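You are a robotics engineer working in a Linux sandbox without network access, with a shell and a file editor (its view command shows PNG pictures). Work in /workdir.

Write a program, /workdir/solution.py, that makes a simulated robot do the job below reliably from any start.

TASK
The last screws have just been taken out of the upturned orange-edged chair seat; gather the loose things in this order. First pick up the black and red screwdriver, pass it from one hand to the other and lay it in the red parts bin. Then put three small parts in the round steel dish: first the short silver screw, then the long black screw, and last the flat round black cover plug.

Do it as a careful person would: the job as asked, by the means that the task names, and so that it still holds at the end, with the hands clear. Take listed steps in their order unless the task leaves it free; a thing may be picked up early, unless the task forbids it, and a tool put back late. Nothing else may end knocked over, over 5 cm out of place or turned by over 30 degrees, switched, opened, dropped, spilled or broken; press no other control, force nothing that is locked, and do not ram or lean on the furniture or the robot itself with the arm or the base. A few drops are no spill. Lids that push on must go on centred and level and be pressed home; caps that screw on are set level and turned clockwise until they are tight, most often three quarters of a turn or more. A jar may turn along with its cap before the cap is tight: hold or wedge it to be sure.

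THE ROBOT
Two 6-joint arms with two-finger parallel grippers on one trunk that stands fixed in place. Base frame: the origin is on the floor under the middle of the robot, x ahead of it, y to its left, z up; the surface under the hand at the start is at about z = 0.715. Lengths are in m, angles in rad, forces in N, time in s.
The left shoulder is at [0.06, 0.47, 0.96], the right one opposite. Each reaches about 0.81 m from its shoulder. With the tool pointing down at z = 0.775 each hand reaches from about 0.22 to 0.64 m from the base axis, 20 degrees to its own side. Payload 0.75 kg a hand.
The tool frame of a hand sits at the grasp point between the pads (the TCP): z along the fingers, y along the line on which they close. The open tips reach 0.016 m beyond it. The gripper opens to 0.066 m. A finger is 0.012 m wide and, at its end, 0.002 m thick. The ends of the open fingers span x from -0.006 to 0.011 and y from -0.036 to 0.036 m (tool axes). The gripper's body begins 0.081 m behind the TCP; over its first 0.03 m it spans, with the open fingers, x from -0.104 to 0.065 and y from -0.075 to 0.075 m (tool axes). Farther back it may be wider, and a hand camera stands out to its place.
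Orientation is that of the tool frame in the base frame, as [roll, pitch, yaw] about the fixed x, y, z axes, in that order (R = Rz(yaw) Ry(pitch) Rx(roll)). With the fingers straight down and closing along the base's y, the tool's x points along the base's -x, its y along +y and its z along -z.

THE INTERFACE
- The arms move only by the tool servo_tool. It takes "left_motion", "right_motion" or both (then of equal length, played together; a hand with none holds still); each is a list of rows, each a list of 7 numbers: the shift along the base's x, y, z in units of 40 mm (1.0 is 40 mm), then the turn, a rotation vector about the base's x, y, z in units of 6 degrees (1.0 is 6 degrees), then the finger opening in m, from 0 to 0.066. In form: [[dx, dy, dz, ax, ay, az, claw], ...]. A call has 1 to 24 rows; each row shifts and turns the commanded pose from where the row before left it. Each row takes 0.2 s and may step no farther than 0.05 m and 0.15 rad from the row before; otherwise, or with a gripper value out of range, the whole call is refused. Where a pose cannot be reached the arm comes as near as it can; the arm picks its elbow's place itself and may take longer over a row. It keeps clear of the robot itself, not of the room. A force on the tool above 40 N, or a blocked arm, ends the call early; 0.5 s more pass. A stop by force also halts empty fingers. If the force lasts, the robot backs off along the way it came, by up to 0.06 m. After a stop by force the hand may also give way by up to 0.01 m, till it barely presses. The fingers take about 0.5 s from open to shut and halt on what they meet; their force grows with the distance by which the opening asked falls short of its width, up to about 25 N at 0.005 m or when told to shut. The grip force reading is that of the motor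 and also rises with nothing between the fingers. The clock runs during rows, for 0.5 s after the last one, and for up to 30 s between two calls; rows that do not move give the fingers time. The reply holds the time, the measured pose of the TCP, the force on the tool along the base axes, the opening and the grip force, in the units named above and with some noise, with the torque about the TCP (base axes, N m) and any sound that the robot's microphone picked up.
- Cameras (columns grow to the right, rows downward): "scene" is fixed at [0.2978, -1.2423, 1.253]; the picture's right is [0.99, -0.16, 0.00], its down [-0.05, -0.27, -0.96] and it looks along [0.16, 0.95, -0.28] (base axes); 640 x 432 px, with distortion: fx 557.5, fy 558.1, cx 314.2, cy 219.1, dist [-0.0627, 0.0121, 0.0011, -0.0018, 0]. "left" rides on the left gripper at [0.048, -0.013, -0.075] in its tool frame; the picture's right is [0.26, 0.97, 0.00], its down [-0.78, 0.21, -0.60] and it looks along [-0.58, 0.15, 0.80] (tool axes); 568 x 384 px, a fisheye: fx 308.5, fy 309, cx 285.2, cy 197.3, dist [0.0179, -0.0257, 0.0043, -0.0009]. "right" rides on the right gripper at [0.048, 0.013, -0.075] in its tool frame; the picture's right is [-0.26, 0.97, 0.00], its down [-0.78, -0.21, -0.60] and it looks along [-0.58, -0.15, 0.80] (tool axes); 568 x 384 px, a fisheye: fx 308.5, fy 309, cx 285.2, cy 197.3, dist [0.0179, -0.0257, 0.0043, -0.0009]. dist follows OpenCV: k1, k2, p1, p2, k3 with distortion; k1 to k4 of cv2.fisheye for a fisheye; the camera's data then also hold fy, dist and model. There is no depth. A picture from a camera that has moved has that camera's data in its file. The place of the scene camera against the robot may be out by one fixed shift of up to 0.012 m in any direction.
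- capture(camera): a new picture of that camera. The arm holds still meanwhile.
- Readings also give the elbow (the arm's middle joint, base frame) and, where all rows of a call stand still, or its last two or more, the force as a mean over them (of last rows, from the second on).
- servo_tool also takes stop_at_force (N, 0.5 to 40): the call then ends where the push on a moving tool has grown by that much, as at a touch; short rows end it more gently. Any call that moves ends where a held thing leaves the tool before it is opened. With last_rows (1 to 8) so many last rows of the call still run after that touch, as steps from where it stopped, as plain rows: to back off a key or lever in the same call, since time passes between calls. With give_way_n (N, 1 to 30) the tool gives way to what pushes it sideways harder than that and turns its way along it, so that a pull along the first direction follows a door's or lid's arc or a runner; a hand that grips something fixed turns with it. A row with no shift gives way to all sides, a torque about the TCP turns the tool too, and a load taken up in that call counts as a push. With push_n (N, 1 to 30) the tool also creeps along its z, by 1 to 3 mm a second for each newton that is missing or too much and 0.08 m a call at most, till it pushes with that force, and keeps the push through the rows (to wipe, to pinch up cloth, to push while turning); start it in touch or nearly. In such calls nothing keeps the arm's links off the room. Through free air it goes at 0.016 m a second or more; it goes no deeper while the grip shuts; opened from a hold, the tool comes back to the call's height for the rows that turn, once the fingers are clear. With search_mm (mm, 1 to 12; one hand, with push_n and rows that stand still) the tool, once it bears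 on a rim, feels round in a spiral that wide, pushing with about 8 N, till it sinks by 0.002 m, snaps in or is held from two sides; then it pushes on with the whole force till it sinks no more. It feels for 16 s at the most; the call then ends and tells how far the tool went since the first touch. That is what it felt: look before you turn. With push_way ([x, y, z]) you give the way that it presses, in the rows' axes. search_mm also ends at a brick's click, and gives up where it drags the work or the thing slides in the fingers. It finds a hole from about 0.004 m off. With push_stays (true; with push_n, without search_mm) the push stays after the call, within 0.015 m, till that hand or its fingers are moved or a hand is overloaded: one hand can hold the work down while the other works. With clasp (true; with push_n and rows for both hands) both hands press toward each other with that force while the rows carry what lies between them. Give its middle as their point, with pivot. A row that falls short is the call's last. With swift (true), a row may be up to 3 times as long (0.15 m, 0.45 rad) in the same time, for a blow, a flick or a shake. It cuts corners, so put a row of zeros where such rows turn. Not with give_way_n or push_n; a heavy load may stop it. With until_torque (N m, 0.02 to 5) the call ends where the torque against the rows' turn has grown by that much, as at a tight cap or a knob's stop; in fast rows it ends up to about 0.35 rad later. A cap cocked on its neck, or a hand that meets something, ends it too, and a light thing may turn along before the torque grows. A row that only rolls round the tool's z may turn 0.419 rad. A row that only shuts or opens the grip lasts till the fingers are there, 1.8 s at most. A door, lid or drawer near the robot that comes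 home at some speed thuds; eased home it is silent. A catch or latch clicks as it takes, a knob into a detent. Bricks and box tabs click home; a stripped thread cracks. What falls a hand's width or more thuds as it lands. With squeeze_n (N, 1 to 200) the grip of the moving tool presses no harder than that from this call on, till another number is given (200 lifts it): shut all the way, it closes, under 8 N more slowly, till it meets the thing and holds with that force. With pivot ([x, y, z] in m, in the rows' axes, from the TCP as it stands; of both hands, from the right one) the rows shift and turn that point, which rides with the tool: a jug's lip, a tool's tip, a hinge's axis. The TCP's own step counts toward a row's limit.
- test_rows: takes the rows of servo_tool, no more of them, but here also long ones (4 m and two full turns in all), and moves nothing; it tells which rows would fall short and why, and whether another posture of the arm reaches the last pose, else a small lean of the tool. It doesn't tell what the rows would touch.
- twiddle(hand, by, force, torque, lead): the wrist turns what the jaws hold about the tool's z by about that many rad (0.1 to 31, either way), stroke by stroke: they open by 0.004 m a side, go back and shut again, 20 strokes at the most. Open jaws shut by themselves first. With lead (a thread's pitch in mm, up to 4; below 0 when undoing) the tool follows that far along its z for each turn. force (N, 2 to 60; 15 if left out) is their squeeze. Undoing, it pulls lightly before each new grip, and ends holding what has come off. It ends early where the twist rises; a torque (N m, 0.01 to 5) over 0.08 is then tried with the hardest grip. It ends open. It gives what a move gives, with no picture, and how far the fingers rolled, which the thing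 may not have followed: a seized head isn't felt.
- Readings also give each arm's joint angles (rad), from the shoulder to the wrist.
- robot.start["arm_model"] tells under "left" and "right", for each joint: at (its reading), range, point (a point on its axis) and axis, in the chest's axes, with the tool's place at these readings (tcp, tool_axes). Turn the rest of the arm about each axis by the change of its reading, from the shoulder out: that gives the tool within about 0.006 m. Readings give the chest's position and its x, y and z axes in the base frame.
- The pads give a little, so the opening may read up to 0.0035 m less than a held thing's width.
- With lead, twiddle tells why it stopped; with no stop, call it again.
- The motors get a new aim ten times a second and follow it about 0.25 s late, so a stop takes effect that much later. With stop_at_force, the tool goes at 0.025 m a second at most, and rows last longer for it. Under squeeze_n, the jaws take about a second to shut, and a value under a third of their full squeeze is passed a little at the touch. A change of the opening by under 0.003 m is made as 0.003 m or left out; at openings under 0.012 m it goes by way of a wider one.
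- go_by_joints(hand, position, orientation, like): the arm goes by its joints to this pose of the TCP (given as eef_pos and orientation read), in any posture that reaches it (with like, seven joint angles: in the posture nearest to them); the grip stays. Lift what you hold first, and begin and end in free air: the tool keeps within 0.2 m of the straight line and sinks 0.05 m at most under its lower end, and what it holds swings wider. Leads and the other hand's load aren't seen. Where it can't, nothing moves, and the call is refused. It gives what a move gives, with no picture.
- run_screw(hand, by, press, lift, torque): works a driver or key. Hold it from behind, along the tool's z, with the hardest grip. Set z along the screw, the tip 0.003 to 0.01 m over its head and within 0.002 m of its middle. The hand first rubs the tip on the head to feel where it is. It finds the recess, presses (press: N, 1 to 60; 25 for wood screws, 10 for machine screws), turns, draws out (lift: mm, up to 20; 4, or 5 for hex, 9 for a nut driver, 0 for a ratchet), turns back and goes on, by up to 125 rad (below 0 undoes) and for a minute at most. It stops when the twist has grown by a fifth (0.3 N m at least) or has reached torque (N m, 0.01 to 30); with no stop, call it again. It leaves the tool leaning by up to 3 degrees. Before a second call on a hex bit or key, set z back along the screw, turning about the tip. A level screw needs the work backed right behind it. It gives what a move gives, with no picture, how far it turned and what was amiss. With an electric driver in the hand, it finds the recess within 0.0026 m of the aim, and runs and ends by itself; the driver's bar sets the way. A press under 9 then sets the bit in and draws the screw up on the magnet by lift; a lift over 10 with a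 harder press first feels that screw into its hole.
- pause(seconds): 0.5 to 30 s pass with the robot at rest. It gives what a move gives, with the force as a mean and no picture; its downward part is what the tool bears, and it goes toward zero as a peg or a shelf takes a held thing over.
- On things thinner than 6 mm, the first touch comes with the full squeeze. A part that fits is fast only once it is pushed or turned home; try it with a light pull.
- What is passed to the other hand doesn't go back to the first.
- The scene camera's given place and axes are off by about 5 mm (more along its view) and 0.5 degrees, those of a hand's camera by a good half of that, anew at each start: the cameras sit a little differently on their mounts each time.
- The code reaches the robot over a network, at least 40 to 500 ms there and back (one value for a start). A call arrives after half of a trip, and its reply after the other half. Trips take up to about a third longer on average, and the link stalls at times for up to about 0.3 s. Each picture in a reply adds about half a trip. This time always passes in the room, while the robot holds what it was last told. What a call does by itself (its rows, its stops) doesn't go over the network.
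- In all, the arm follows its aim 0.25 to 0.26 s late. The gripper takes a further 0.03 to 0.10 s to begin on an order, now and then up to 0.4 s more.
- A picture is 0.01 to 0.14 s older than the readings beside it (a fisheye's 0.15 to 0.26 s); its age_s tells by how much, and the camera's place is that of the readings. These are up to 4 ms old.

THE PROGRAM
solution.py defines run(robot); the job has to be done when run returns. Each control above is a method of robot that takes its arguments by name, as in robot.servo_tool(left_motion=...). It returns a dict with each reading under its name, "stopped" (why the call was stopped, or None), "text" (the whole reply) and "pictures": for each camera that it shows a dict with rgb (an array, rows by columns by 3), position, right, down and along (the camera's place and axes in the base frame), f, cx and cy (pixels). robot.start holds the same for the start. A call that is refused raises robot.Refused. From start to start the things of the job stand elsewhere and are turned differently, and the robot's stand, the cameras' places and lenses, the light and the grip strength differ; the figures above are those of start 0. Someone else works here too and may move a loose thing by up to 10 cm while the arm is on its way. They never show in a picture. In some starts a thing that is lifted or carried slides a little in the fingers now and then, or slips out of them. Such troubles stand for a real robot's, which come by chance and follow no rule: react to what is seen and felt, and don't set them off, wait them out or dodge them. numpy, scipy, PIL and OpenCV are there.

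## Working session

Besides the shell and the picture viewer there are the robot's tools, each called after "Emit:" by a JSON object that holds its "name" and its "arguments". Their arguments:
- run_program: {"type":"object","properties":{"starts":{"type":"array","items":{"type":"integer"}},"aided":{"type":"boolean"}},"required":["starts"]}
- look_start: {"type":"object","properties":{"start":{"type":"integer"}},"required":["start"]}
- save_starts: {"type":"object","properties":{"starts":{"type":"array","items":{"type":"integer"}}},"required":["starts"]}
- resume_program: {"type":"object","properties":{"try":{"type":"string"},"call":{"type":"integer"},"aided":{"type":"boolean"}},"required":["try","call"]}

Start 0 reads:
time: 0.0
left_eef_pos: [0.3563, 0.6798, 1.0142]
left_orientation: [-3.121, -0.032, 3.141]
left_contact_force: [0.2, -1.0, -1.1]
left_ft_torque: [0.03, -0.05, 0.01]
left_finger_gap: 0.066
left_gripper_force: 0.1
left_joint angles: [-0.616, 0.047, 0.0, 1.667, -0.002, 1.466, -0.616]
left_elbow: [0.1199, 0.513, 1.257]
right_eef_pos: [0.3124, -0.1672, 1.0613]
right_orientation: [-3.133, -0.005, -3.14]
right_contact_force: [-0.8, 0.1, -0.9]
right_ft_torque: [-0.02, -0.01, -0.01]
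right_finger_gap: 0.066
right_gripper_force: 0.1
right_joint angles: [0.876, 0.126, 0.0, 1.41, 0.0, 1.616, 0.874]
right_elbow: [0.1219, -0.3962, 1.2501]
chest position: [-0.0, -0.0, 0.9602]
chest axes: [[1.0, 0.0, 0.0], [0.0, 1.0, 0.0], [0.0, 0.0, 1.0]]
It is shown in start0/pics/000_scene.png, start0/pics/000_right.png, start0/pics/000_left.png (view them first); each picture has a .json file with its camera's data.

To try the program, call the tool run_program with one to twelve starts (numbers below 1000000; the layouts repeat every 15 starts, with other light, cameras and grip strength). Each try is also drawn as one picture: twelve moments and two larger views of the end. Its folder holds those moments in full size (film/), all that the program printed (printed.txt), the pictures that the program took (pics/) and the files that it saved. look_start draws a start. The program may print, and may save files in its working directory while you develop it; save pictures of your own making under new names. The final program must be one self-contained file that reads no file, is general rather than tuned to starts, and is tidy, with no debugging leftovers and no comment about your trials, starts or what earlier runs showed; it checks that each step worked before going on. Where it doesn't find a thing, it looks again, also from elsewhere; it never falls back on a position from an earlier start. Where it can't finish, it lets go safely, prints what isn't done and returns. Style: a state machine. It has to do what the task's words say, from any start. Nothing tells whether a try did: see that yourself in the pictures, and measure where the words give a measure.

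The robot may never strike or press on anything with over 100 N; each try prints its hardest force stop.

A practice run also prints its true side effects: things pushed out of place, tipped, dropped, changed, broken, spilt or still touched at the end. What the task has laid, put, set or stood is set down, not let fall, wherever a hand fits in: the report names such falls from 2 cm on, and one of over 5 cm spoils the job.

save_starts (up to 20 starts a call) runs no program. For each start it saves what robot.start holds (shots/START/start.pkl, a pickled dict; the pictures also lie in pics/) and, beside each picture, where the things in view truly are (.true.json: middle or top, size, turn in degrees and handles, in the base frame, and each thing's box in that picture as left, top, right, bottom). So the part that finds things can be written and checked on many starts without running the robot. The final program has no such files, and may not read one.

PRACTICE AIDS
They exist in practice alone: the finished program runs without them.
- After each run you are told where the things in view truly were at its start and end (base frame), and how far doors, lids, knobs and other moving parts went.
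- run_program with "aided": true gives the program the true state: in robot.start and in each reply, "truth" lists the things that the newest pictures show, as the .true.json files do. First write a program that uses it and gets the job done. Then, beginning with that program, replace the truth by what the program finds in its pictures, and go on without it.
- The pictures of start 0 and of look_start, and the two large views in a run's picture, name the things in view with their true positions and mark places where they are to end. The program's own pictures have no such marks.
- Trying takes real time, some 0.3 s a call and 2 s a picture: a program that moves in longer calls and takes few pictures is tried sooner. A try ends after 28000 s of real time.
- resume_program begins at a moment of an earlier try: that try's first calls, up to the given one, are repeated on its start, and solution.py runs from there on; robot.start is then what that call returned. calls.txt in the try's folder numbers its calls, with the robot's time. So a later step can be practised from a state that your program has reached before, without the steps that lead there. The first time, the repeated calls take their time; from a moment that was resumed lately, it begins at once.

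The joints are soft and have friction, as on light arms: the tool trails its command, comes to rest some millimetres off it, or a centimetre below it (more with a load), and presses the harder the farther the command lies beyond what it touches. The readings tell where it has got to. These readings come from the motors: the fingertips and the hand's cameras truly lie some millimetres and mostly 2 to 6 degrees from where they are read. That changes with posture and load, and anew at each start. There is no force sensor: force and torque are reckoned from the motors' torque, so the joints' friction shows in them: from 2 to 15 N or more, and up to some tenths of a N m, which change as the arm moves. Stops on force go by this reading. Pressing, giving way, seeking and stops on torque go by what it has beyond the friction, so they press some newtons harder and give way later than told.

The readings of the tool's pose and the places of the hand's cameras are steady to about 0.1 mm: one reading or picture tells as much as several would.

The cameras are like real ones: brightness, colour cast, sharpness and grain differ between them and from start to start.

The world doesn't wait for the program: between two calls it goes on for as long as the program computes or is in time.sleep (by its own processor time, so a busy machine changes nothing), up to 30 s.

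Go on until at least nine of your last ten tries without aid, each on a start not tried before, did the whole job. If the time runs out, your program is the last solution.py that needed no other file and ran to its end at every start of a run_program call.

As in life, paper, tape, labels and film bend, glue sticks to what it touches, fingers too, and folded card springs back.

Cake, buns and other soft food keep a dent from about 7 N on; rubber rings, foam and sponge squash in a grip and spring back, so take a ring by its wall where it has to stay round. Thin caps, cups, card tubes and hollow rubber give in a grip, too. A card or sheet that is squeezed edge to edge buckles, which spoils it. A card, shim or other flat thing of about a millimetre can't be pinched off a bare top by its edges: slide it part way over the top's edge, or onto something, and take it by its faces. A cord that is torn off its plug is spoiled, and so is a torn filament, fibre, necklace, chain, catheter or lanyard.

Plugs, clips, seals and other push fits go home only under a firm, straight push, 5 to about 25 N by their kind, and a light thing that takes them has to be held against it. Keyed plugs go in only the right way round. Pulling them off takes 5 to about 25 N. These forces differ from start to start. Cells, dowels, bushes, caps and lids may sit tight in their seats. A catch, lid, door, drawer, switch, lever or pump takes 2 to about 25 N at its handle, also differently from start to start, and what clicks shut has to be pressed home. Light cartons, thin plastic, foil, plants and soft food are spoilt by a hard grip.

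```bash
cd /workdir; ls -laR . | head -50; cat start0/pics/*.json; nproc; free -g; python3 -c "import cv2, numpy, scipy; print(cv2.__version__, numpy.__version__, scipy.__version__)"; pip list 2>/dev/null
```

```text
.:
total 16
drwxr-xr-x  4 agent agent 4096 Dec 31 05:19 .
drwxr-xr-x 22 root  root  4096 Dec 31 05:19 ..
drwxr-xr-x  2 agent agent 4096 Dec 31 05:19 pics
drwxr-xr-x  3 agent agent 4096 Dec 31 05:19 start0

./pics:
total 8
drwxr-xr-x 2 agent agent 4096 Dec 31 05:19 .
drwxr-xr-x 4 agent agent 4096 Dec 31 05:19 ..

./start0:
total 12
drwxr-xr-x 3 agent agent 4096 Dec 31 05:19 .
drwxr-xr-x 4 agent agent 4096 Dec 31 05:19 ..
drwxr-xr-x 2 agent agent 4096 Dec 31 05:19 pics

./start0/pics:
total 952
drwxr-xr-x 2 agent agent   4096 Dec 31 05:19 .
drwxr-xr-x 3 agent agent   4096 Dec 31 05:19 ..
-rw-r--r-- 1 agent agent    275 Jan  1  1970 000_left.json
-rw-r--r-- 1 agent agent 292151 Jan  1  1970 000_left.png
-rw-r--r-- 1 agent agent    276 Jan  1  1970 000_right.json
-rw-r--r-- 1 agent agent 307229 Jan  1  1970 000_right.png
-rw-r--r-- 1 agent agent    275 Jan  1  1970 000_scene.json
-rw-r--r-- 1 agent agent 344570 Jan  1  1970 000_scene.png
{"position": [0.3106, 0.669, 1.0903], "right": [-0.2565, 0.9665, -0.0135], "down": [0.7949, 0.2189, 0.5659], "along": [0.5499, 0.1344, -0.8244], "f": 308.5, "cx": 285.2, "cy": 197.3, "fy": 309.0, "dist": [0.0179, -0.0257, 0.0043, -0.0009], "model": "fisheye", "age_s": 0.192}{"position": [0.2642, -0.1539, 1.1369], "right": [0.2544, 0.967, -0.011], "down": [0.7804, -0.1986, 0.5929], "along": [0.5712, -0.1594, -0.8051], "f": 308.5, "cx": 285.2, "cy": 197.3, "fy": 309.0, "dist": [0.0179, -0.0257, 0.0043, -0.0009], "model": "fisheye", "age_s": 0.188}{"position": [0.2978, -1.2423, 1.253], "right": [0.9867, -0.1624, 0.0], "down": [-0.0451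, -0.2738, -0.9607], "along": [0.156, 0.948, -0.2775], "f": 557.5, "cx": 314.2, "cy": 219.1, "fy": 558.1, "dist": [-0.0627, 0.0121, 0.0011, -0.0018, 0], "model": "radial", "age_s": 0.065}2
               total        used        free      shared  buff/cache   available
Mem:               3           0           3           0           0           3
Swap:              0           0           0
4.12.0 2.3.5 1.16.1
```

View /workdir/start0/pics/000_scene.png

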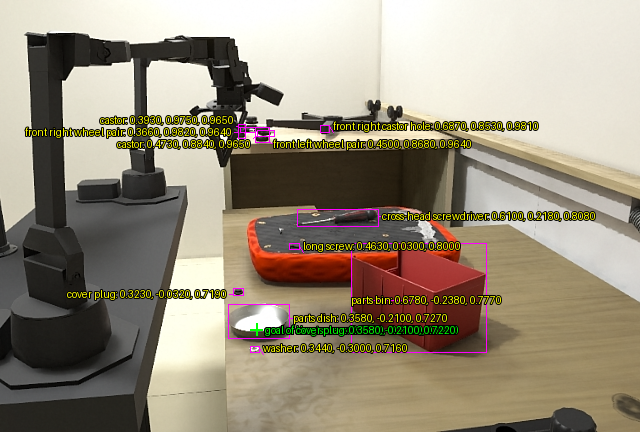

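View /workdir/start0/pics/000_right.png

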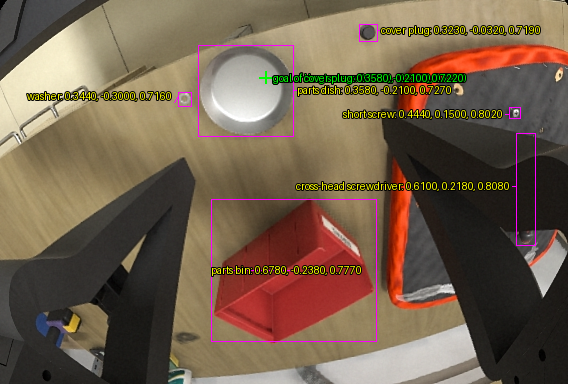

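View /workdir/start0/pics/000_left.png

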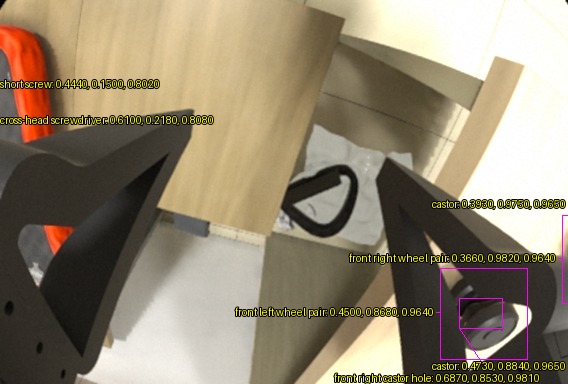

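Emit:
{"name": "save_starts", "arguments": {"starts": [0,1,2,3,4,5,6,7,8,9,10,11,12,13,14,15,16,17,18,19]}}

```text
shots/0: start.pkl, pics/000_scene.true.json, pics/000_right.true.json, pics/000_left.true.json
shots/1: start.pkl, pics/000_scene.true.json, pics/000_right.true.json, pics/000_left.true.json
shots/2: start.pkl, pics/000_scene.true.json, pics/000_right.true.json, pics/000_left.true.json
shots/3: start.pkl, pics/000_scene.true.json, pics/000_right.true.json, pics/000_left.true.json
shots/4: start.pkl, pics/000_scene.true.json, pics/000_right.true.json, pics/000_left.true.json
shots/5: start.pkl, pics/000_scene.true.json, pics/000_right.true.json, pics/000_left.true.json
shots/6: start.pkl, pics/000_scene.true.json, pics/000_right.true.json, pics/000_left.true.json
shots/7: start.pkl, pics/000_scene.true.json, pics/000_right.true.json, pics/000_left.true.json
shots/8: start.pkl, pics/000_scene.true.json, pics/000_right.true.json, pics/000_left.true.json
shots/9: start.pkl, pics/000_scene.true.json, pics/000_right.true.json, pics/000_left.true.json
shots/10: start.pkl, pics/000_scene.true.json, pics/000_right.true.json, pics/000_left.true.json
shots/11: start.pkl, pics/000_scene.true.json, pics/000_right.true.json, pics/000_left.true.json
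shots/12: start.pkl, pics/000_scene.true.json, pics/000_right.true.json, pics/000_left.true.json
shots/13: start.pkl, pics/000_scene.true.json, pics/000_right.true.json, pics/000_left.true.json
shots/14: start.pkl, pics/000_scene.true.json, pics/000_right.true.json, pics/000_left.true.json
shots/15: start.pkl, pics/000_scene.true.json, pics/000_right.true.json, pics/000_left.true.json
shots/16: start.pkl, pics/000_scene.true.json, pics/000_right.true.json, pics/000_left.true.json
shots/17: start.pkl, pics/000_scene.true.json, pics/000_right.true.json, pics/000_left.true.json
shots/18: start.pkl, pics/000_scene.true.json, pics/000_right.true.json, pics/000_left.true.json
shots/19: start.pkl, pics/000_scene.true.json, pics/000_right.true.json, pics/000_left.true.json
```

```bash
cd /workdir; ls shots/0 shots/0/pics; cat shots/0/pics/000_scene.true.json; echo; cat shots/0/pics/000_right.true.json; echo; python3 -c "
import pickle
d=pickle.load(open('shots/0/start.pkl','rb'))
for k,v in d.items():
    if k=='pictures':
        for c,p in v.items():
            print(c,{a:(b if a!='rgb' else (b.shape,b.dtype)) for a,b in p.items()})
    else: print(k,':',v)
"
```

```text
shots/0:
pics
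start.pkl

shots/0/pics:
000_left.json
000_left.png
000_left.true.json
000_right.json
000_right.png
000_right.true.json
000_scene.json
000_scene.png
000_scene.true.json
{"time_s": 0.0, "things": [{"name": "cross-head screwdriver", "centre": [0.61, 0.218, 0.808], "size": [0.234, 0.033, 0.033], "yaw": -172.0, "tilt": 3, "foot_top_z": [0.785, 0.83], "box": [297, 209, 378, 226]}, {"name": "parts bin", "centre": [0.678, -0.238, 0.777], "size": [0.15, 0.235, 0.125], "yaw": -153.0, "tilt": 0, "foot_top_z": [0.715, 0.84], "handles": [[0.626, -0.136, 0.78]], "box": [351, 243, 486, 352]}, {"name": "short screw", "centre": [0.444, 0.15, 0.802], "size": [0.014, 0.014, 0.016], "yaw": -90.0, "tilt": 0, "foot_top_z": [0.795, 0.81]}, {"name": "parts dish", "centre": [0.358, -0.21, 0.727], "size": [0.124, 0.121, 0.023], "yaw": 178.0, "tilt": 0, "foot_top_z": [0.715, 0.738], "box": [228, 304, 289, 338]}, {"name": "long screw", "centre": [0.463, 0.03, 0.8], "size": [0.014, 0.014, 0.024], "yaw": -90.0, "tilt": 78, "foot_top_z": [0.79, 0.809], "box": [289, 243, 299, 249]}, {"name": "cover plug", "centre": [0.323, -0.032, 0.719], "size": [0.022, 0.022, 0.009], "yaw": -94.0, "tilt": 0, "foot_top_z": [0.715, 0.724], "box": [233, 288, 243, 295]}, {"name": "front left wheel pair", "centre": [0.45, 0.868, 0.964], "moves": "turns", "axis": [0.0, 0.0, 1.0], "pivot": [0.45, 0.868, 0.964], "now": 0.0, "shut_open": [0.0, 360.0], "box": [255, 127, 269, 142]}, {"name": "castor", "centre": [0.473, 0.884, 0.965], "size": [0.046, 0.019, 0.067], "yaw": -70.0, "tilt": 90, "foot_top_z": [0.955, 0.974], "box": [257, 130, 274, 136]}, {"name": "front right wheel pair", "centre": [0.366, 0.982, 0.964], "moves": "turns", "axis": [0.0, 0.0, 1.0], "pivot": [0.366, 0.982, 0.964], "now": 0.0, "shut_open": [0.0, 360.0],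 "box": [238, 124, 245, 138]}, {"name": "castor", "centre": [0.393, 0.975, 0.965], "size": [0.046, 0.019, 0.067], "yaw": -120.0, "tilt": 90, "foot_top_z": [0.955, 0.974], "box": [240, 127, 255, 132]}, {"name": "washer", "centre": [0.344, -0.3, 0.716], "size": [0.018, 0.018, 0.002], "yaw": -90.0, "tilt": 0, "foot_top_z": [0.715, 0.717], "box": [250, 346, 259, 352]}, {"name": "front right castor hole", "centre": [0.687, 0.853, 0.981], "moves": "turns", "axis": [0.0, 0.0, 1.0], "pivot": [0.687, 0.853, 0.992], "now": 0.0, "shut_open": [0.0, 360.0], "box": [320, 125, 329, 132]}]}
{"time_s": 0.0, "things": [{"name": "cross-head screwdriver", "centre": [0.61, 0.218, 0.808], "size": [0.234, 0.033, 0.033], "yaw": -172.0, "tilt": 3, "foot_top_z": [0.785, 0.83], "box": [516, 133, 535, 245]}, {"name": "parts bin", "centre": [0.678, -0.238, 0.777], "size": [0.15, 0.235, 0.125], "yaw": -153.0, "tilt": 0, "foot_top_z": [0.715, 0.84], "handles": [[0.626, -0.136, 0.78]], "box": [211, 199, 376, 341]}, {"name": "short screw", "centre": [0.444, 0.15, 0.802], "size": [0.014, 0.014, 0.016], "yaw": -90.0, "tilt": 0, "foot_top_z": [0.795, 0.81], "box": [509, 107, 520, 118]}, {"name": "parts dish", "centre": [0.358, -0.21, 0.727], "size": [0.124, 0.121, 0.023], "yaw": 178.0, "tilt": 0, "foot_top_z": [0.715, 0.738], "box": [198, 45, 293, 136]}, {"name": "long screw", "centre": [0.463, 0.03, 0.8], "size": [0.014, 0.014, 0.024], "yaw": -90.0, "tilt": 78, "foot_top_z": [0.79, 0.809]}, {"name": "cover plug", "centre": [0.323, -0.032, 0.719], "size": [0.022, 0.022, 0.009], "yaw": -94.0, "tilt": 0, "foot_top_z": [0.715, 0.724], "box": [359, 24, 377, 41]}, {"name": "front left wheel pair", "centre": [0.45, 0.868, 0.964], "moves": "turns", "axis": [0.0, 0.0, 1.0], "pivot": [0.45, 0.868, 0.964], "now": 0.0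, "shut_open": [0.0, 360.0]}, {"name": "castor", "centre": [0.473, 0.884, 0.965], "size": [0.046, 0.019, 0.067], "yaw": -70.0, "tilt": 90, "foot_top_z": [0.955, 0.974]}, {"name": "front right wheel pair", "centre": [0.366, 0.982, 0.964], "moves": "turns", "axis": [0.0, 0.0, 1.0], "pivot": [0.366, 0.982, 0.964], "now": 0.0, "shut_open": [0.0, 360.0]}, {"name": "castor", "centre": [0.393, 0.975, 0.965], "size": [0.046, 0.019, 0.067], "yaw": -120.0, "tilt": 90, "foot_top_z": [0.955, 0.974]}, {"name": "washer", "centre": [0.344, -0.3, 0.716], "size": [0.018, 0.018, 0.002], "yaw": -90.0, "tilt": 0, "foot_top_z": [0.715, 0.717], "box": [178, 92, 191, 106]}, {"name": "front right castor hole", "centre": [0.687, 0.853, 0.981], "moves": "turns", "axis": [0.0, 0.0, 1.0], "pivot": [0.687, 0.853, 0.992], "now": 0.0, "shut_open": [0.0, 360.0]}]}
stopped : None
text : time: 0.0
left_eef_pos: [0.3563, 0.6798, 1.0142]
left_orientation: [-3.121, -0.032, 3.141]
left_contact_force: [0.2, -1.0, -1.1]
left_ft_torque: [0.03, -0.05, 0.01]
left_finger_gap: 0.066
left_gripper_force: 0.1
left_joint angles: [-0.616, 0.047, 0.0, 1.667, -0.002, 1.466, -0.616]
left_elbow: [0.1199, 0.513, 1.257]
right_eef_pos: [0.3124, -0.1672, 1.0613]
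right_orientation: [-3.133, -0.005, -3.14]
right_contact_force: [-0.8, 0.1, -0.9]
right_ft_torque: [-0.02, -0.01, -0.01]
right_finger_gap: 0.066
right_gripper_force: 0.1
right_joint angles: [0.876, 0.126, 0.0, 1.41, 0.0, 1.616, 0.874]
right_elbow: [0.1219, -0.3962, 1.2501]
chest position: [-0.0, -0.0, 0.9602]
chest axes: [[1.0, 0.0, 0.0], [0.0, 1.0, 0.0], [0.0, 0.0, 1.0]]
time : 0.0
left_eef_pos : [0.3563, 0.6798, 1.0142]
left_orientation : [-3.121, -0.032, 3.141]
left_contact_force : [0.2, -1.0, -1.1]
left_ft_torque : [0.03, -0.05, 0.01]
left_finger_gap : 0.066
left_gripper_force : 0.1
left_joint angles : [-0.616, 0.047, 0.0, 1.667, -0.002, 1.466, -0.616]
left_elbow : [0.1199, 0.513, 1.257]
right_eef_pos : [0.3124, -0.1672, 1.0613]
right_orientation : [-3.133, -0.005, -3.14]
right_contact_force : [-0.8, 0.1, -0.9]
right_ft_torque : [-0.02, -0.01, -0.01]
right_finger_gap : 0.066
right_gripper_force : 0.1
right_joint angles : [0.876, 0.126, 0.0, 1.41, 0.0, 1.616, 0.874]
right_elbow : [0.1219, -0.3962, 1.2501]
chest position : [-0.0, -0.0, 0.9602]
chest axes : [[1.0, 0.0, 0.0], [0.0, 1.0, 0.0], [0.0, 0.0, 1.0]]
scene {'position': array([ 0.2978, -1.2423,  1.253 ]), 'right': array([ 0.9867, -0.1624,  0.    ]), 'down': array([-0.0451, -0.2738, -0.9607]), 'along': array([ 0.156 ,  0.948 , -0.2775]), 'f': 557.5, 'cx': 314.2, 'cy': 219.1, 'fy': 558.1, 'dist': array([-0.0627,  0.0121,  0.0011, -0.0018,  0.    ]), 'model': 'radial', 'age_s': 0.065, 'rgb': ((432, 640, 3), dtype('uint8'))}
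right {'position': array([ 0.2642, -0.1539,  1.1369]), 'right': array([ 0.2544,  0.967 , -0.011 ]), 'down': array([ 0.7804, -0.1986,  0.5929]), 'along': array([ 0.5712, -0.1594, -0.8051]), 'f': 308.5, 'cx': 285.2, 'cy': 197.3, 'fy': 309.0, 'dist': array([ 0.0179, -0.0257,  0.0043, -0.0009]), 'model': 'fisheye', 'age_s': 0.188, 'rgb': ((384, 568, 3), dtype('uint8'))}
left {'position': array([0.3106, 0.669 , 1.0903]), 'right': array([-0.2565,  0.9665, -0.0135]), 'down': array([0.7949, 0.2189, 0.5659]), 'along': array([ 0.5499,  0.1344, -0.8244]), 'f': 308.5, 'cx': 285.2, 'cy': 197.3, 'fy': 309.0, 'dist': array([ 0.0179, -0.0257,  0.0043, -0.0009]), 'model': 'fisheye', 'age_s': 0.192, 'rgb': ((384, 568, 3), dtype('uint8'))}
arm_model : {'left': {'at': [-0.61628, 0.04765, 0.0, 1.66696, -0.00087, 1.46573, -0.61628], 'range': [[-3.05433, 3.05433], [-1.81514, 1.22173], [0.0, 0.0], [0.03491, 3.10669], [-3.05433, 3.05433], [-1.8326, 2.19911], [-3.05433, 3.05433]], 'point': [[0.06, 0.47, -0.048], [0.06, 0.47, 0.0], [0.06, 0.47, 0.0], [0.1202, 0.5126, 0.2968], [0.2817, 0.627, 0.2682], [0.3625, 0.6842, 0.2538], [0.3591, 0.682, 0.1492]], 'axis': [[0.0, 0.0, -1.0], [-0.578, 0.8161, 0.0], [0.0, 0.0, 0.0], [-0.578, 0.8161, 0.0], [-0.8076, -0.572, 0.1433], [-0.5779, 0.8161, 0.0009], [0.0322, 0.0217, 0.9992]], 'slides': [False, False, False, False, False, False, False], 'tcp': [0.3562, 0.6799, 0.0542], 'tool_axes': [[-0.9995, -0.0003, 0.0314], [-0.001, 0.9998, -0.0217], [-0.0314, -0.0217, -0.9993]]}, 'right': {'at': [0.8765, 0.12514, 0.0, 1.41005, -0.00017, 1.61705, 0.87389], 'range': [[-3.05433, 3.05433], [-1.81514, 1.22173], [0.0, 0.0], [0.03491, 3.10669], [-3.05433, 3.05433], [-1.8326, 2.19911], [-3.05433, 3.05433]], 'point': [[0.06, -0.47, -0.0481], [0.06, -0.47, 0.0], [0.06, -0.47, 0.0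], [0.1218, -0.3958, 0.2902], [0.2497, -0.2422, 0.2973], [0.3136, -0.1654, 0.3009], [0.3129, -0.1663, 0.1962]], 'axis': [[0.0, 0.0, 1.0], [-0.7685, 0.6398, 0.0], [0.0, 0.0, 0.0], [-0.7685, 0.6398, 0.0], [0.6394, 0.768, 0.0356], [-0.7685, 0.6398, -0.0002], [-0.0066, -0.0083, -0.9999]], 'slides': [False, False, False, False, False, False, False], 'tcp': [0.3123, -0.1671, 0.1012], 'tool_axes': [[-1.0, -0.0018, 0.0059], [-0.0018, 1.0, -0.0083], [-0.0058, -0.0083, -0.9999]]}}
```

```bash
cd /workdir; mkdir -p dev; cat > dev/truth.py <<'E'
import json,glob,pickle
def truth(s):
    T={}
    for f in glob.glob(f'/workdir/shots/{s}/pics/*.true.json'):
        for t in json.load(open(f))['things']:
            T.setdefault(t['name'],t)
    return T
if __name__=='__main__':
    names=set()
    for s in range(20): names|=set(truth(s))
    print(names)
    for n in ['cross-head screwdriver','parts bin','parts dish','short screw','long screw','cover plug','washer']:
        print(n)
        for s in range(20):
            t=truth(s).get(n)
            print('  ',s,t and (t['centre'],t['size'],t['yaw'],t['tilt'],t['foot_top_z']))
    for s in range(20):
        d=pickle.load(open(f'shots/{s}/start.pkl','rb'))
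        print(s,d['left_eef_pos'],d['left_orientation'],d['right_eef_pos'],d['right_orientation'],d['chest position'],d['pictures']['scene']['position'],d['pictures']['scene']['along'])
E
python3 dev/truth.py
python3 -c "
import pickle,numpy as np
from PIL import Image
for c in ['scene','right','left']:
  ims=[pickle.load(open(f'shots/{s}/start.pkl','rb'))['pictures'][c]['rgb'] for s in range(18)]
  for k in range(2):
    Image.fromarray(np.vstack([np.hstack(ims[9*k+3*i:9*k+3*i+3]) for i in range(3)])).save(f'dev/m_{c}{k}.png')
"
```

```text
{'cross-head screwdriver', 'front right plate hole', 'parts bin', 'cover plug', 'front right castor hole', 'front right wheel pair', 'front right armrest hole', 'front left wheel pair', 'castor', 'washer', 'short screw', 'long screw', 'parts dish', 'chair seat'}
cross-head screwdriver
   0 ([0.61, 0.218, 0.808], [0.234, 0.033, 0.033], -172.0, 3, [0.785, 0.83])
   1 ([0.616, 0.259, 0.808], [0.234, 0.033, 0.033], -172.0, 3, [0.785, 0.83])
   2 ([0.566, 0.181, 0.808], [0.234, 0.033, 0.033], -172.0, 3, [0.785, 0.83])
   3 ([0.616, 0.212, 0.808], [0.234, 0.033, 0.033], -172.0, 3, [0.785, 0.83])
   4 ([0.566, 0.166, 0.808], [0.234, 0.033, 0.033], -172.0, 3, [0.785, 0.83])
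   5 ([0.566, 0.157, 0.808], [0.234, 0.033, 0.033], -172.0, 3, [0.785, 0.83])
   6 ([0.716, 0.268, 0.808], [0.234, 0.033, 0.033], -172.0, 3, [0.785, 0.83])
   7 ([0.58, 0.268, 0.808], [0.234, 0.033, 0.033], -172.0, 3, [0.785, 0.83])
   8 ([0.616, 0.22, 0.808], [0.234, 0.033, 0.033], -172.0, 3, [0.785, 0.83])
   9 ([0.616, 0.071, 0.808], [0.234, 0.033, 0.033], -172.0, 3, [0.785, 0.83])
   10 ([0.566, 0.304, 0.808], [0.234, 0.033, 0.033], -172.0, 3, [0.785, 0.83])
   11 ([0.573, 0.268, 0.808], [0.234, 0.033, 0.033], -172.0, 3, [0.785, 0.83])
   12 ([0.534, 0.268, 0.808], [0.234, 0.033, 0.033], -172.0, 3, [0.785, 0.83])
   13 ([0.557, 0.268, 0.808], [0.234, 0.033, 0.033], -172.0, 3, [0.785, 0.83])
   14 ([0.616, 0.143, 0.808], [0.234, 0.033, 0.033], -172.0, 3, [0.785, 0.83])
   15 ([0.61, 0.218, 0.808], [0.234, 0.033, 0.033], -172.0, 3, [0.785, 0.83])
   16 ([0.616, 0.259, 0.808], [0.234, 0.033, 0.033], -172.0, 3, [0.785, 0.83])
   17 ([0.566, 0.181, 0.808], [0.234, 0.033, 0.033], -172.0, 3, [0.785, 0.83])
   18 ([0.616, 0.212, 0.808], [0.234, 0.033, 0.033], -172.0, 3, [0.785, 0.83])
   19 ([0.566, 0.166, 0.808], [0.234, 0.033, 0.033], -172.0, 3, [0.785, 0.83])
parts bin
   0 ([0.678, -0.238, 0.777], [0.15, 0.235, 0.125], -153.0, 0, [0.715, 0.84])
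   1 ([0.767, -0.244, 0.777], [0.15, 0.235, 0.125], 22.0, 0, [0.715, 0.84])
   2 ([0.643, -0.264, 0.777], [0.15, 0.235, 0.125], -68.0, 0, [0.715, 0.84])
   3 ([0.679, -0.298, 0.777], [0.15, 0.235, 0.125], 31.0, 0, [0.715, 0.84])
   4 ([0.682, -0.322, 0.777], [0.15, 0.235, 0.125], -170.0, 0, [0.715, 0.84])
   5 ([0.691, -0.323, 0.777], [0.15, 0.235, 0.125], -39.0, 0, [0.715, 0.84])
   6 ([0.713, -0.304, 0.777], [0.15, 0.235, 0.125], -89.0, 0, [0.715, 0.84])
   7 ([0.625, -0.233, 0.777], [0.15, 0.235, 0.125], -129.0, 0, [0.715, 0.84])
   8 ([0.73, -0.208, 0.777], [0.15, 0.235, 0.125], -66.0, 0, [0.715, 0.84])
   9 ([0.603, -0.369, 0.777], [0.15, 0.235, 0.125], 163.0, 0, [0.715, 0.84])
   10 ([0.677, -0.263, 0.777], [0.15, 0.235, 0.125], 30.0, 0, [0.715, 0.84])
   11 ([0.556, -0.228, 0.777], [0.15, 0.235, 0.125], -173.0, 0, [0.715, 0.84])
   12 ([0.602, -0.271, 0.777], [0.15, 0.235, 0.125], -171.0, 0, [0.715, 0.84])
   13 ([0.639, -0.237, 0.777], [0.15, 0.235, 0.125], 139.0, 0, [0.715, 0.84])
   14 ([0.606, -0.389, 0.777], [0.15, 0.235, 0.125], 57.0, 0, [0.715, 0.84])
   15 ([0.678, -0.238, 0.777], [0.15, 0.235, 0.125], -153.0, 0, [0.715, 0.84])
   16 ([0.767, -0.244, 0.777], [0.15, 0.235, 0.125], 22.0, 0, [0.715, 0.84])
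   17 ([0.643, -0.264, 0.777], [0.15, 0.235, 0.125], -68.0, 0, [0.715, 0.84])
   18 ([0.679, -0.298, 0.777], [0.15, 0.235, 0.125], 31.0, 0, [0.715, 0.84])
   19 ([0.682, -0.322, 0.777], [0.15, 0.235, 0.125], -170.0, 0, [0.715, 0.84])
parts dish
   0 ([0.358, -0.21, 0.727], [0.124, 0.121, 0.023], 178.0, 0, [0.715, 0.738])
   1 ([0.299, -0.155, 0.727], [0.124, 0.121, 0.023], 31.0, 0, [0.715, 0.738])
   2 ([0.343, -0.197, 0.727], [0.124, 0.121, 0.023], 89.0, 0, [0.715, 0.738])
   3 ([0.423, -0.173, 0.727], [0.124, 0.121, 0.023], 117.0, 0, [0.715, 0.738])
   4 ([0.381, -0.247, 0.727], [0.124, 0.121, 0.023], -60.0, 0, [0.715, 0.738])
   5 ([0.345, -0.258, 0.727], [0.124, 0.121, 0.023], 138.0, 0, [0.715, 0.738])
   6 ([0.467, -0.162, 0.727], [0.124, 0.121, 0.023], 168.0, 0, [0.715, 0.738])
   7 ([0.371, -0.132, 0.727], [0.124, 0.121, 0.023], 90.0, 0, [0.715, 0.738])
   8 ([0.432, -0.198, 0.727], [0.124, 0.121, 0.023], -21.0, 0, [0.715, 0.738])
   9 ([0.4, -0.338, 0.727], [0.124, 0.121, 0.023], -59.0, 0, [0.715, 0.738])
   10 ([0.378, -0.121, 0.727], [0.124, 0.121, 0.023], -84.0, 0, [0.715, 0.738])
   11 ([0.366, -0.168, 0.727], [0.124, 0.121, 0.023], -83.0, 0, [0.715, 0.738])
   12 ([0.39, -0.213, 0.727], [0.124, 0.121, 0.023], -55.0, 0, [0.715, 0.738])
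   13 ([0.32, -0.159, 0.727], [0.124, 0.121, 0.023], 67.0, 0, [0.715, 0.738])
   14 ([0.383, -0.253, 0.727], [0.124, 0.121, 0.023], -93.0, 0, [0.715, 0.738])
   15 ([0.358, -0.21, 0.727], [0.124, 0.121, 0.023], 178.0, 0, [0.715, 0.738])
   16 ([0.299, -0.155, 0.727], [0.124, 0.121, 0.023], 31.0, 0, [0.715, 0.738])
   17 ([0.343, -0.197, 0.727], [0.124, 0.121, 0.023], 89.0, 0, [0.715, 0.738])
   18 ([0.423, -0.173, 0.727], [0.124, 0.121, 0.023], 117.0, 0, [0.715, 0.738])
   19 ([0.381, -0.247, 0.727], [0.124, 0.121, 0.023], -60.0, 0, [0.715, 0.738])
short screw
   0 ([0.444, 0.15, 0.802], [0.014, 0.014, 0.016], -90.0, 0, [0.795, 0.81])
   1 ([0.45, 0.191, 0.802], [0.014, 0.014, 0.016], -90.0, 0, [0.795, 0.81])
   2 ([0.4, 0.113, 0.802], [0.014, 0.014, 0.016], -90.0, 0, [0.795, 0.81])
   3 ([0.45, 0.144, 0.802], [0.014, 0.014, 0.016], -90.0, 0, [0.795, 0.81])
   4 ([0.4, 0.098, 0.802], [0.014, 0.014, 0.016], -90.0, 0, [0.795, 0.81])
   5 ([0.4, 0.089, 0.802], [0.014, 0.014, 0.016], -90.0, 0, [0.795, 0.81])
   6 ([0.55, 0.2, 0.802], [0.014, 0.014, 0.016], -90.0, 0, [0.795, 0.81])
   7 ([0.414, 0.2, 0.802], [0.014, 0.014, 0.016], -90.0, 0, [0.795, 0.81])
   8 ([0.45, 0.152, 0.802], [0.014, 0.014, 0.016], -90.0, 0, [0.795, 0.81])
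   9 ([0.45, 0.003, 0.802], [0.014, 0.014, 0.016], -90.0, 0, [0.795, 0.81])
   10 ([0.4, 0.236, 0.802], [0.014, 0.014, 0.016], -90.0, 0, [0.795, 0.81])
   11 ([0.407, 0.2, 0.802], [0.014, 0.014, 0.016], -90.0, 0, [0.795, 0.81])
   12 ([0.368, 0.2, 0.802], [0.014, 0.014, 0.016], -90.0, 0, [0.795, 0.81])
   13 ([0.391, 0.2, 0.802], [0.014, 0.014, 0.016], -90.0, 0, [0.795, 0.81])
   14 ([0.45, 0.075, 0.802], [0.014, 0.014, 0.016], -90.0, 0, [0.795, 0.81])
   15 ([0.444, 0.15, 0.802], [0.014, 0.014, 0.016], -90.0, 0, [0.795, 0.81])
   16 ([0.45, 0.191, 0.802], [0.014, 0.014, 0.016], -90.0, 0, [0.795, 0.81])
   17 ([0.4, 0.113, 0.802], [0.014, 0.014, 0.016], -90.0, 0, [0.795, 0.81])
   18 ([0.45, 0.144, 0.802], [0.014, 0.014, 0.016], -90.0, 0, [0.795, 0.81])
   19 ([0.4, 0.098, 0.802], [0.014, 0.014, 0.016], -90.0, 0, [0.795, 0.81])
long screw
   0 ([0.463, 0.03, 0.8], [0.014, 0.014, 0.024], -90.0, 78, [0.79, 0.809])
   1 ([0.469, 0.071, 0.8], [0.014, 0.014, 0.024], -90.0, 78, [0.79, 0.809])
   2 ([0.419, -0.007, 0.8], [0.014, 0.014, 0.024], -90.0, 78, [0.79, 0.809])
   3 ([0.469, 0.024, 0.8], [0.014, 0.014, 0.024], -90.0, 78, [0.79, 0.809])
   4 ([0.419, -0.022, 0.8], [0.014, 0.014, 0.024], -90.0, 78, [0.79, 0.809])
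   5 ([0.419, -0.031, 0.8], [0.014, 0.014, 0.024], -90.0, 78, [0.79, 0.809])
   6 ([0.569, 0.08, 0.8], [0.014, 0.014, 0.024], -90.0, 78, [0.79, 0.809])
   7 ([0.433, 0.08, 0.8], [0.014, 0.014, 0.024], -90.0, 78, [0.79, 0.809])
   8 ([0.469, 0.032, 0.8], [0.014, 0.014, 0.024], -90.0, 78, [0.79, 0.809])
   9 ([0.469, -0.117, 0.8], [0.014, 0.014, 0.024], -90.0, 78, [0.79, 0.809])
   10 ([0.419, 0.116, 0.8], [0.014, 0.014, 0.024], -90.0, 78, [0.79, 0.809])
   11 ([0.426, 0.08, 0.8], [0.014, 0.014, 0.024], -90.0, 78, [0.79, 0.809])
   12 ([0.387, 0.08, 0.8], [0.014, 0.014, 0.024], -90.0, 78, [0.79, 0.809])
   13 ([0.41, 0.08, 0.8], [0.014, 0.014, 0.024], -90.0, 78, [0.79, 0.809])
   14 ([0.469, -0.045, 0.8], [0.014, 0.014, 0.024], -90.0, 78, [0.79, 0.809])
   15 ([0.463, 0.03, 0.8], [0.014, 0.014, 0.024], -90.0, 78, [0.79, 0.809])
   16 ([0.469, 0.071, 0.8], [0.014, 0.014, 0.024], -90.0, 78, [0.79, 0.809])
   17 ([0.419, -0.007, 0.8], [0.014, 0.014, 0.024], -90.0, 78, [0.79, 0.809])
   18 ([0.469, 0.024, 0.8], [0.014, 0.014, 0.024], -90.0, 78, [0.79, 0.809])
   19 ([0.419, -0.022, 0.8], [0.014, 0.014, 0.024], -90.0, 78, [0.79, 0.809])
cover plug
   0 ([0.323, -0.032, 0.719], [0.022, 0.022, 0.009], -94.0, 0, [0.715, 0.724])
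   1 ([0.25, 0.011, 0.719], [0.022, 0.022, 0.009], 92.0, 0, [0.715, 0.724])
   2 ([0.264, -0.029, 0.719], [0.022, 0.022, 0.009], -162.0, 0, [0.715, 0.724])
   3 ([0.338, -0.055, 0.719], [0.022, 0.022, 0.009], -173.0, 0, [0.715, 0.724])
   4 ([0.256, -0.055, 0.719], [0.022, 0.022, 0.009], -134.0, 0, [0.715, 0.724])
   5 ([0.282, -0.014, 0.719], [0.022, 0.022, 0.009], 44.0, 0, [0.715, 0.724])
   6 ([0.313, -0.102, 0.719], [0.022, 0.022, 0.009], 15.0, 0, [0.715, 0.724])
   7 ([0.251, -0.043, 0.719], [0.022, 0.022, 0.009], 78.0, 0, [0.715, 0.724])
   8 ([0.322, -0.221, 0.719], [0.022, 0.022, 0.009], 174.0, 0, [0.715, 0.724])
   9 ([0.284, -0.248, 0.719], [0.022, 0.022, 0.009], 73.0, 0, [0.715, 0.724])
   10 ([0.222, -0.02, 0.719], [0.022, 0.022, 0.009], -83.0, 0, [0.715, 0.724])
   11 ([0.259, -0.151, 0.719], [0.022, 0.022, 0.009], 38.0, 0, [0.715, 0.724])
   12 ([0.229, 0.05, 0.719], [0.022, 0.022, 0.009], 177.0, 0, [0.715, 0.724])
   13 ([0.268, 0.033, 0.719], [0.022, 0.022, 0.009], -166.0, 0, [0.715, 0.724])
   14 ([0.299, -0.134, 0.719], [0.022, 0.022, 0.009], -163.0, 0, [0.715, 0.724])
   15 ([0.323, -0.032, 0.719], [0.022, 0.022, 0.009], -94.0, 0, [0.715, 0.724])
   16 ([0.25, 0.011, 0.719], [0.022, 0.022, 0.009], 92.0, 0, [0.715, 0.724])
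   17 ([0.264, -0.029, 0.719], [0.022, 0.022, 0.009], -162.0, 0, [0.715, 0.724])
   18 ([0.338, -0.055, 0.719], [0.022, 0.022, 0.009], -173.0, 0, [0.715, 0.724])
   19 ([0.256, -0.055, 0.719], [0.022, 0.022, 0.009], -134.0, 0, [0.715, 0.724])
washer
   0 ([0.344, -0.3, 0.716], [0.018, 0.018, 0.002], -90.0, 0, [0.715, 0.717])
   1 ([0.35, -0.259, 0.716], [0.018, 0.018, 0.002], -90.0, 0, [0.715, 0.717])
   2 ([0.3, -0.337, 0.716], [0.018, 0.018, 0.002], -90.0, 0, [0.715, 0.717])
   3 ([0.35, -0.306, 0.716], [0.018, 0.018, 0.002], -90.0, 0, [0.715, 0.717])
   4 ([0.3, -0.352, 0.716], [0.018, 0.018, 0.002], -90.0, 0, [0.715, 0.717])
   5 ([0.3, -0.361, 0.716], [0.018, 0.018, 0.002], -90.0, 0, [0.715, 0.717])
   6 ([0.45, -0.25, 0.716], [0.018, 0.018, 0.002], -90.0, 0, [0.715, 0.717])
   7 ([0.314, -0.25, 0.716], [0.018, 0.018, 0.002], -90.0, 0, [0.715, 0.717])
   8 ([0.35, -0.298, 0.716], [0.018, 0.018, 0.002], -90.0, 0, [0.715, 0.717])
   9 None
   10 ([0.3, -0.214, 0.716], [0.018, 0.018, 0.002], -90.0, 0, [0.715, 0.717])
   11 ([0.307, -0.25, 0.716], [0.018, 0.018, 0.002], -90.0, 0, [0.715, 0.717])
   12 ([0.268, -0.25, 0.716], [0.018, 0.018, 0.002], -90.0, 0, [0.715, 0.717])
   13 ([0.291, -0.25, 0.716], [0.018, 0.018, 0.002], -90.0, 0, [0.715, 0.717])
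   14 ([0.35, -0.375, 0.716], [0.018, 0.018, 0.002], -90.0, 0, [0.715, 0.717])
   15 ([0.344, -0.3, 0.716], [0.018, 0.018, 0.002], -90.0, 0, [0.715, 0.717])
   16 ([0.35, -0.259, 0.716], [0.018, 0.018, 0.002], -90.0, 0, [0.715, 0.717])
   17 ([0.3, -0.337, 0.716], [0.018, 0.018, 0.002], -90.0, 0, [0.715, 0.717])
   18 ([0.35, -0.306, 0.716], [0.018, 0.018, 0.002], -90.0, 0, [0.715, 0.717])
   19 ([0.3, -0.352, 0.716], [0.018, 0.018, 0.002], -90.0, 0, [0.715, 0.717])
0 [0.3563, 0.6798, 1.0142] [-3.121, -0.032, 3.141] [0.3124, -0.1672, 1.0613] [-3.133, -0.005, -3.14] [-0.0, -0.0, 0.9602] [ 0.2978 -1.2423  1.253 ] [ 0.156   0.948  -0.2775]
1 [0.3401, 0.7026, 1.0407] [-3.119, -0.031, 3.141] [0.3251, -0.1401, 1.0511] [-3.133, -0.007, 3.141] [0.0, -0.0, 0.96] [ 0.7097 -0.9095  1.2332] [-0.2262  0.8934 -0.3881]
2 [0.3682, 0.6651, 1.0551] [-3.12, -0.031, -3.14] [0.378, -0.2391, 1.0269] [-3.135, -0.009, -3.14] [0.0, -0.0, 0.9601] [ 0.7827 -0.8503  1.1707] [-0.3948  0.8608 -0.3211]
3 [0.3617, 0.6756, 1.0677] [-3.123, -0.032, -3.141] [0.3379, -0.2466, 1.1099] [-3.136, -0.007, -3.14] [0.0001, 0.0001, 0.9602] [ 0.91   -0.8502  1.2007] [-0.4438  0.8142 -0.3743]
4 [0.379, 0.6429, 1.0126] [-3.126, -0.032, -3.14] [0.3115, -0.2796, 1.1569] [-3.135, -0.003, -3.14] [0.0002, 0.0, 0.9599] [ 0.1834 -0.9591  1.2178] [ 0.3011  0.8945 -0.3304]
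5 [0.353, 0.0329, 1.0236] [3.128, -0.008, 3.14] [0.3752, -0.3183, 1.0553] [-3.138, -0.011, -3.14] [0.0, -0.0, 0.9599] [0.2309 0.7883 1.0817] [ 0.1648 -0.9707 -0.1752]
6 [0.3516, 0.6859, 1.0158] [-3.119, -0.029, 3.141] [0.3214, -0.1487, 1.0504] [-3.133, -0.007, -3.14] [0.0001, -0.0002, 0.96] [ 0.9157 -1.1062  1.4916] [-0.3306  0.8146 -0.4766]
7 [0.3434, 0.086, 1.0246] [3.131, -0.009, 3.14] [0.3018, -0.1861, 1.1253] [-3.133, -0.007, -3.141] [-0.0, 0.0002, 0.96] [0.7543 0.7854 1.2568] [-0.3557 -0.8571 -0.3726]
8 [0.3666, 0.6653, 1.0367] [-3.124, -0.033, -3.141] [0.3269, -0.2613, 1.1172] [-3.134, -0.007, -3.14] [0.0001, 0.0001, 0.96] [ 0.1403 -0.8374  1.136 ] [ 0.3985  0.8777 -0.2662]
9 [0.4072, 0.5759, 1.009] [-3.133, -0.035, -3.141] [0.2859, -0.3381, 1.1532] [-3.136, -0.005, -3.14] [0.0001, 0.0001, 0.9601] [ 0.3979 -1.0216  1.0961] [ 0.0663  0.9754 -0.21  ]
10 [0.335, 0.1155, 1.0254] [3.132, -0.009, 3.14] [0.3275, -0.1345, 1.0562] [-3.131, -0.007, -3.14] [-0.0002, 0.0001, 0.9599] [0.4377 0.946  1.1379] [-0.0576 -0.9739 -0.2194]
11 [0.2833, 0.063, 1.073] [3.129, -0.005, 3.141] [0.2624, -0.1225, 1.0709] [-3.135, -0.005, -3.14] [0.0, -0.0001, 0.96] [0.5496 0.7993 1.1971] [-0.1821 -0.9294 -0.321 ]
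12 [0.3233, 0.1451, 1.0475] [3.131, -0.009, 3.141] [0.362, -0.2106, 1.0489] [-3.131, -0.009, -3.14] [0.0, -0.0001, 0.9601] [ 0.849  -0.7772  1.2637] [-0.4652  0.7511 -0.4684]
13 [0.337, 0.7072, 1.0614] [-3.12, -0.028, -3.14] [0.2631, -0.1223, 1.0856] [-3.131, -0.005, -3.14] [-0.0001, -0.0, 0.9601] [ 0.7323 -0.8674  1.1303] [-0.3427  0.9049 -0.2525]
14 [0.3914, 0.6189, 1.0081] [-3.127, -0.035, -3.141] [0.3581, -0.3174, 1.1047] [-3.136, -0.007, 3.142] [-0.0001, 0.0001, 0.96] [-0.0267 -1.2972  1.2902] [ 0.388   0.8762 -0.286 ]
15 [0.3562, 0.6797, 1.0146] [-3.121, -0.032, -3.141] [0.3657, -0.2029, 1.0264] [-3.136, -0.009, -3.14] [-0.0002, -0.0001, 0.96] [ 1.0121 -0.6927  1.3068] [-0.5589  0.6503 -0.5145]
16 [0.3406, 0.703, 1.0621] [-3.119, -0.031, -3.14] [0.3222, -0.147, 1.0264] [-3.133, -0.009, 3.141] [0.0, -0.0001, 0.9598] [ 0.8344 -0.8947  1.1221] [-0.3679  0.8998 -0.2344]
17 [0.3685, 0.665, 1.0639] [-3.122, -0.032, -3.14] [0.2989, -0.1901, 1.1115] [-3.133, -0.003, 3.142] [0.0001, -0.0002, 0.9601] [ 0.5486 -0.9218  1.1143] [-0.0847  0.974  -0.2101]
18 [0.3599, 0.6744, 1.0125] [-3.122, -0.033, -3.142] [0.3512, -0.2268, 1.048] [-3.137, -0.009, -3.141] [-0.0, -0.0, 0.96] [ 0.9719 -1.1779  1.3409] [-0.38    0.8476 -0.3703]
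19 [0.3806, 0.6433, 1.0649] [-3.126, -0.031, -3.14] [0.4565, -0.3256, 1.0266] [-3.138, -0.009, -3.14] [0.0001, 0.0001, 0.9601] [ 0.183  -0.9736  1.1539] [ 0.3612  0.8972 -0.254 ]
```

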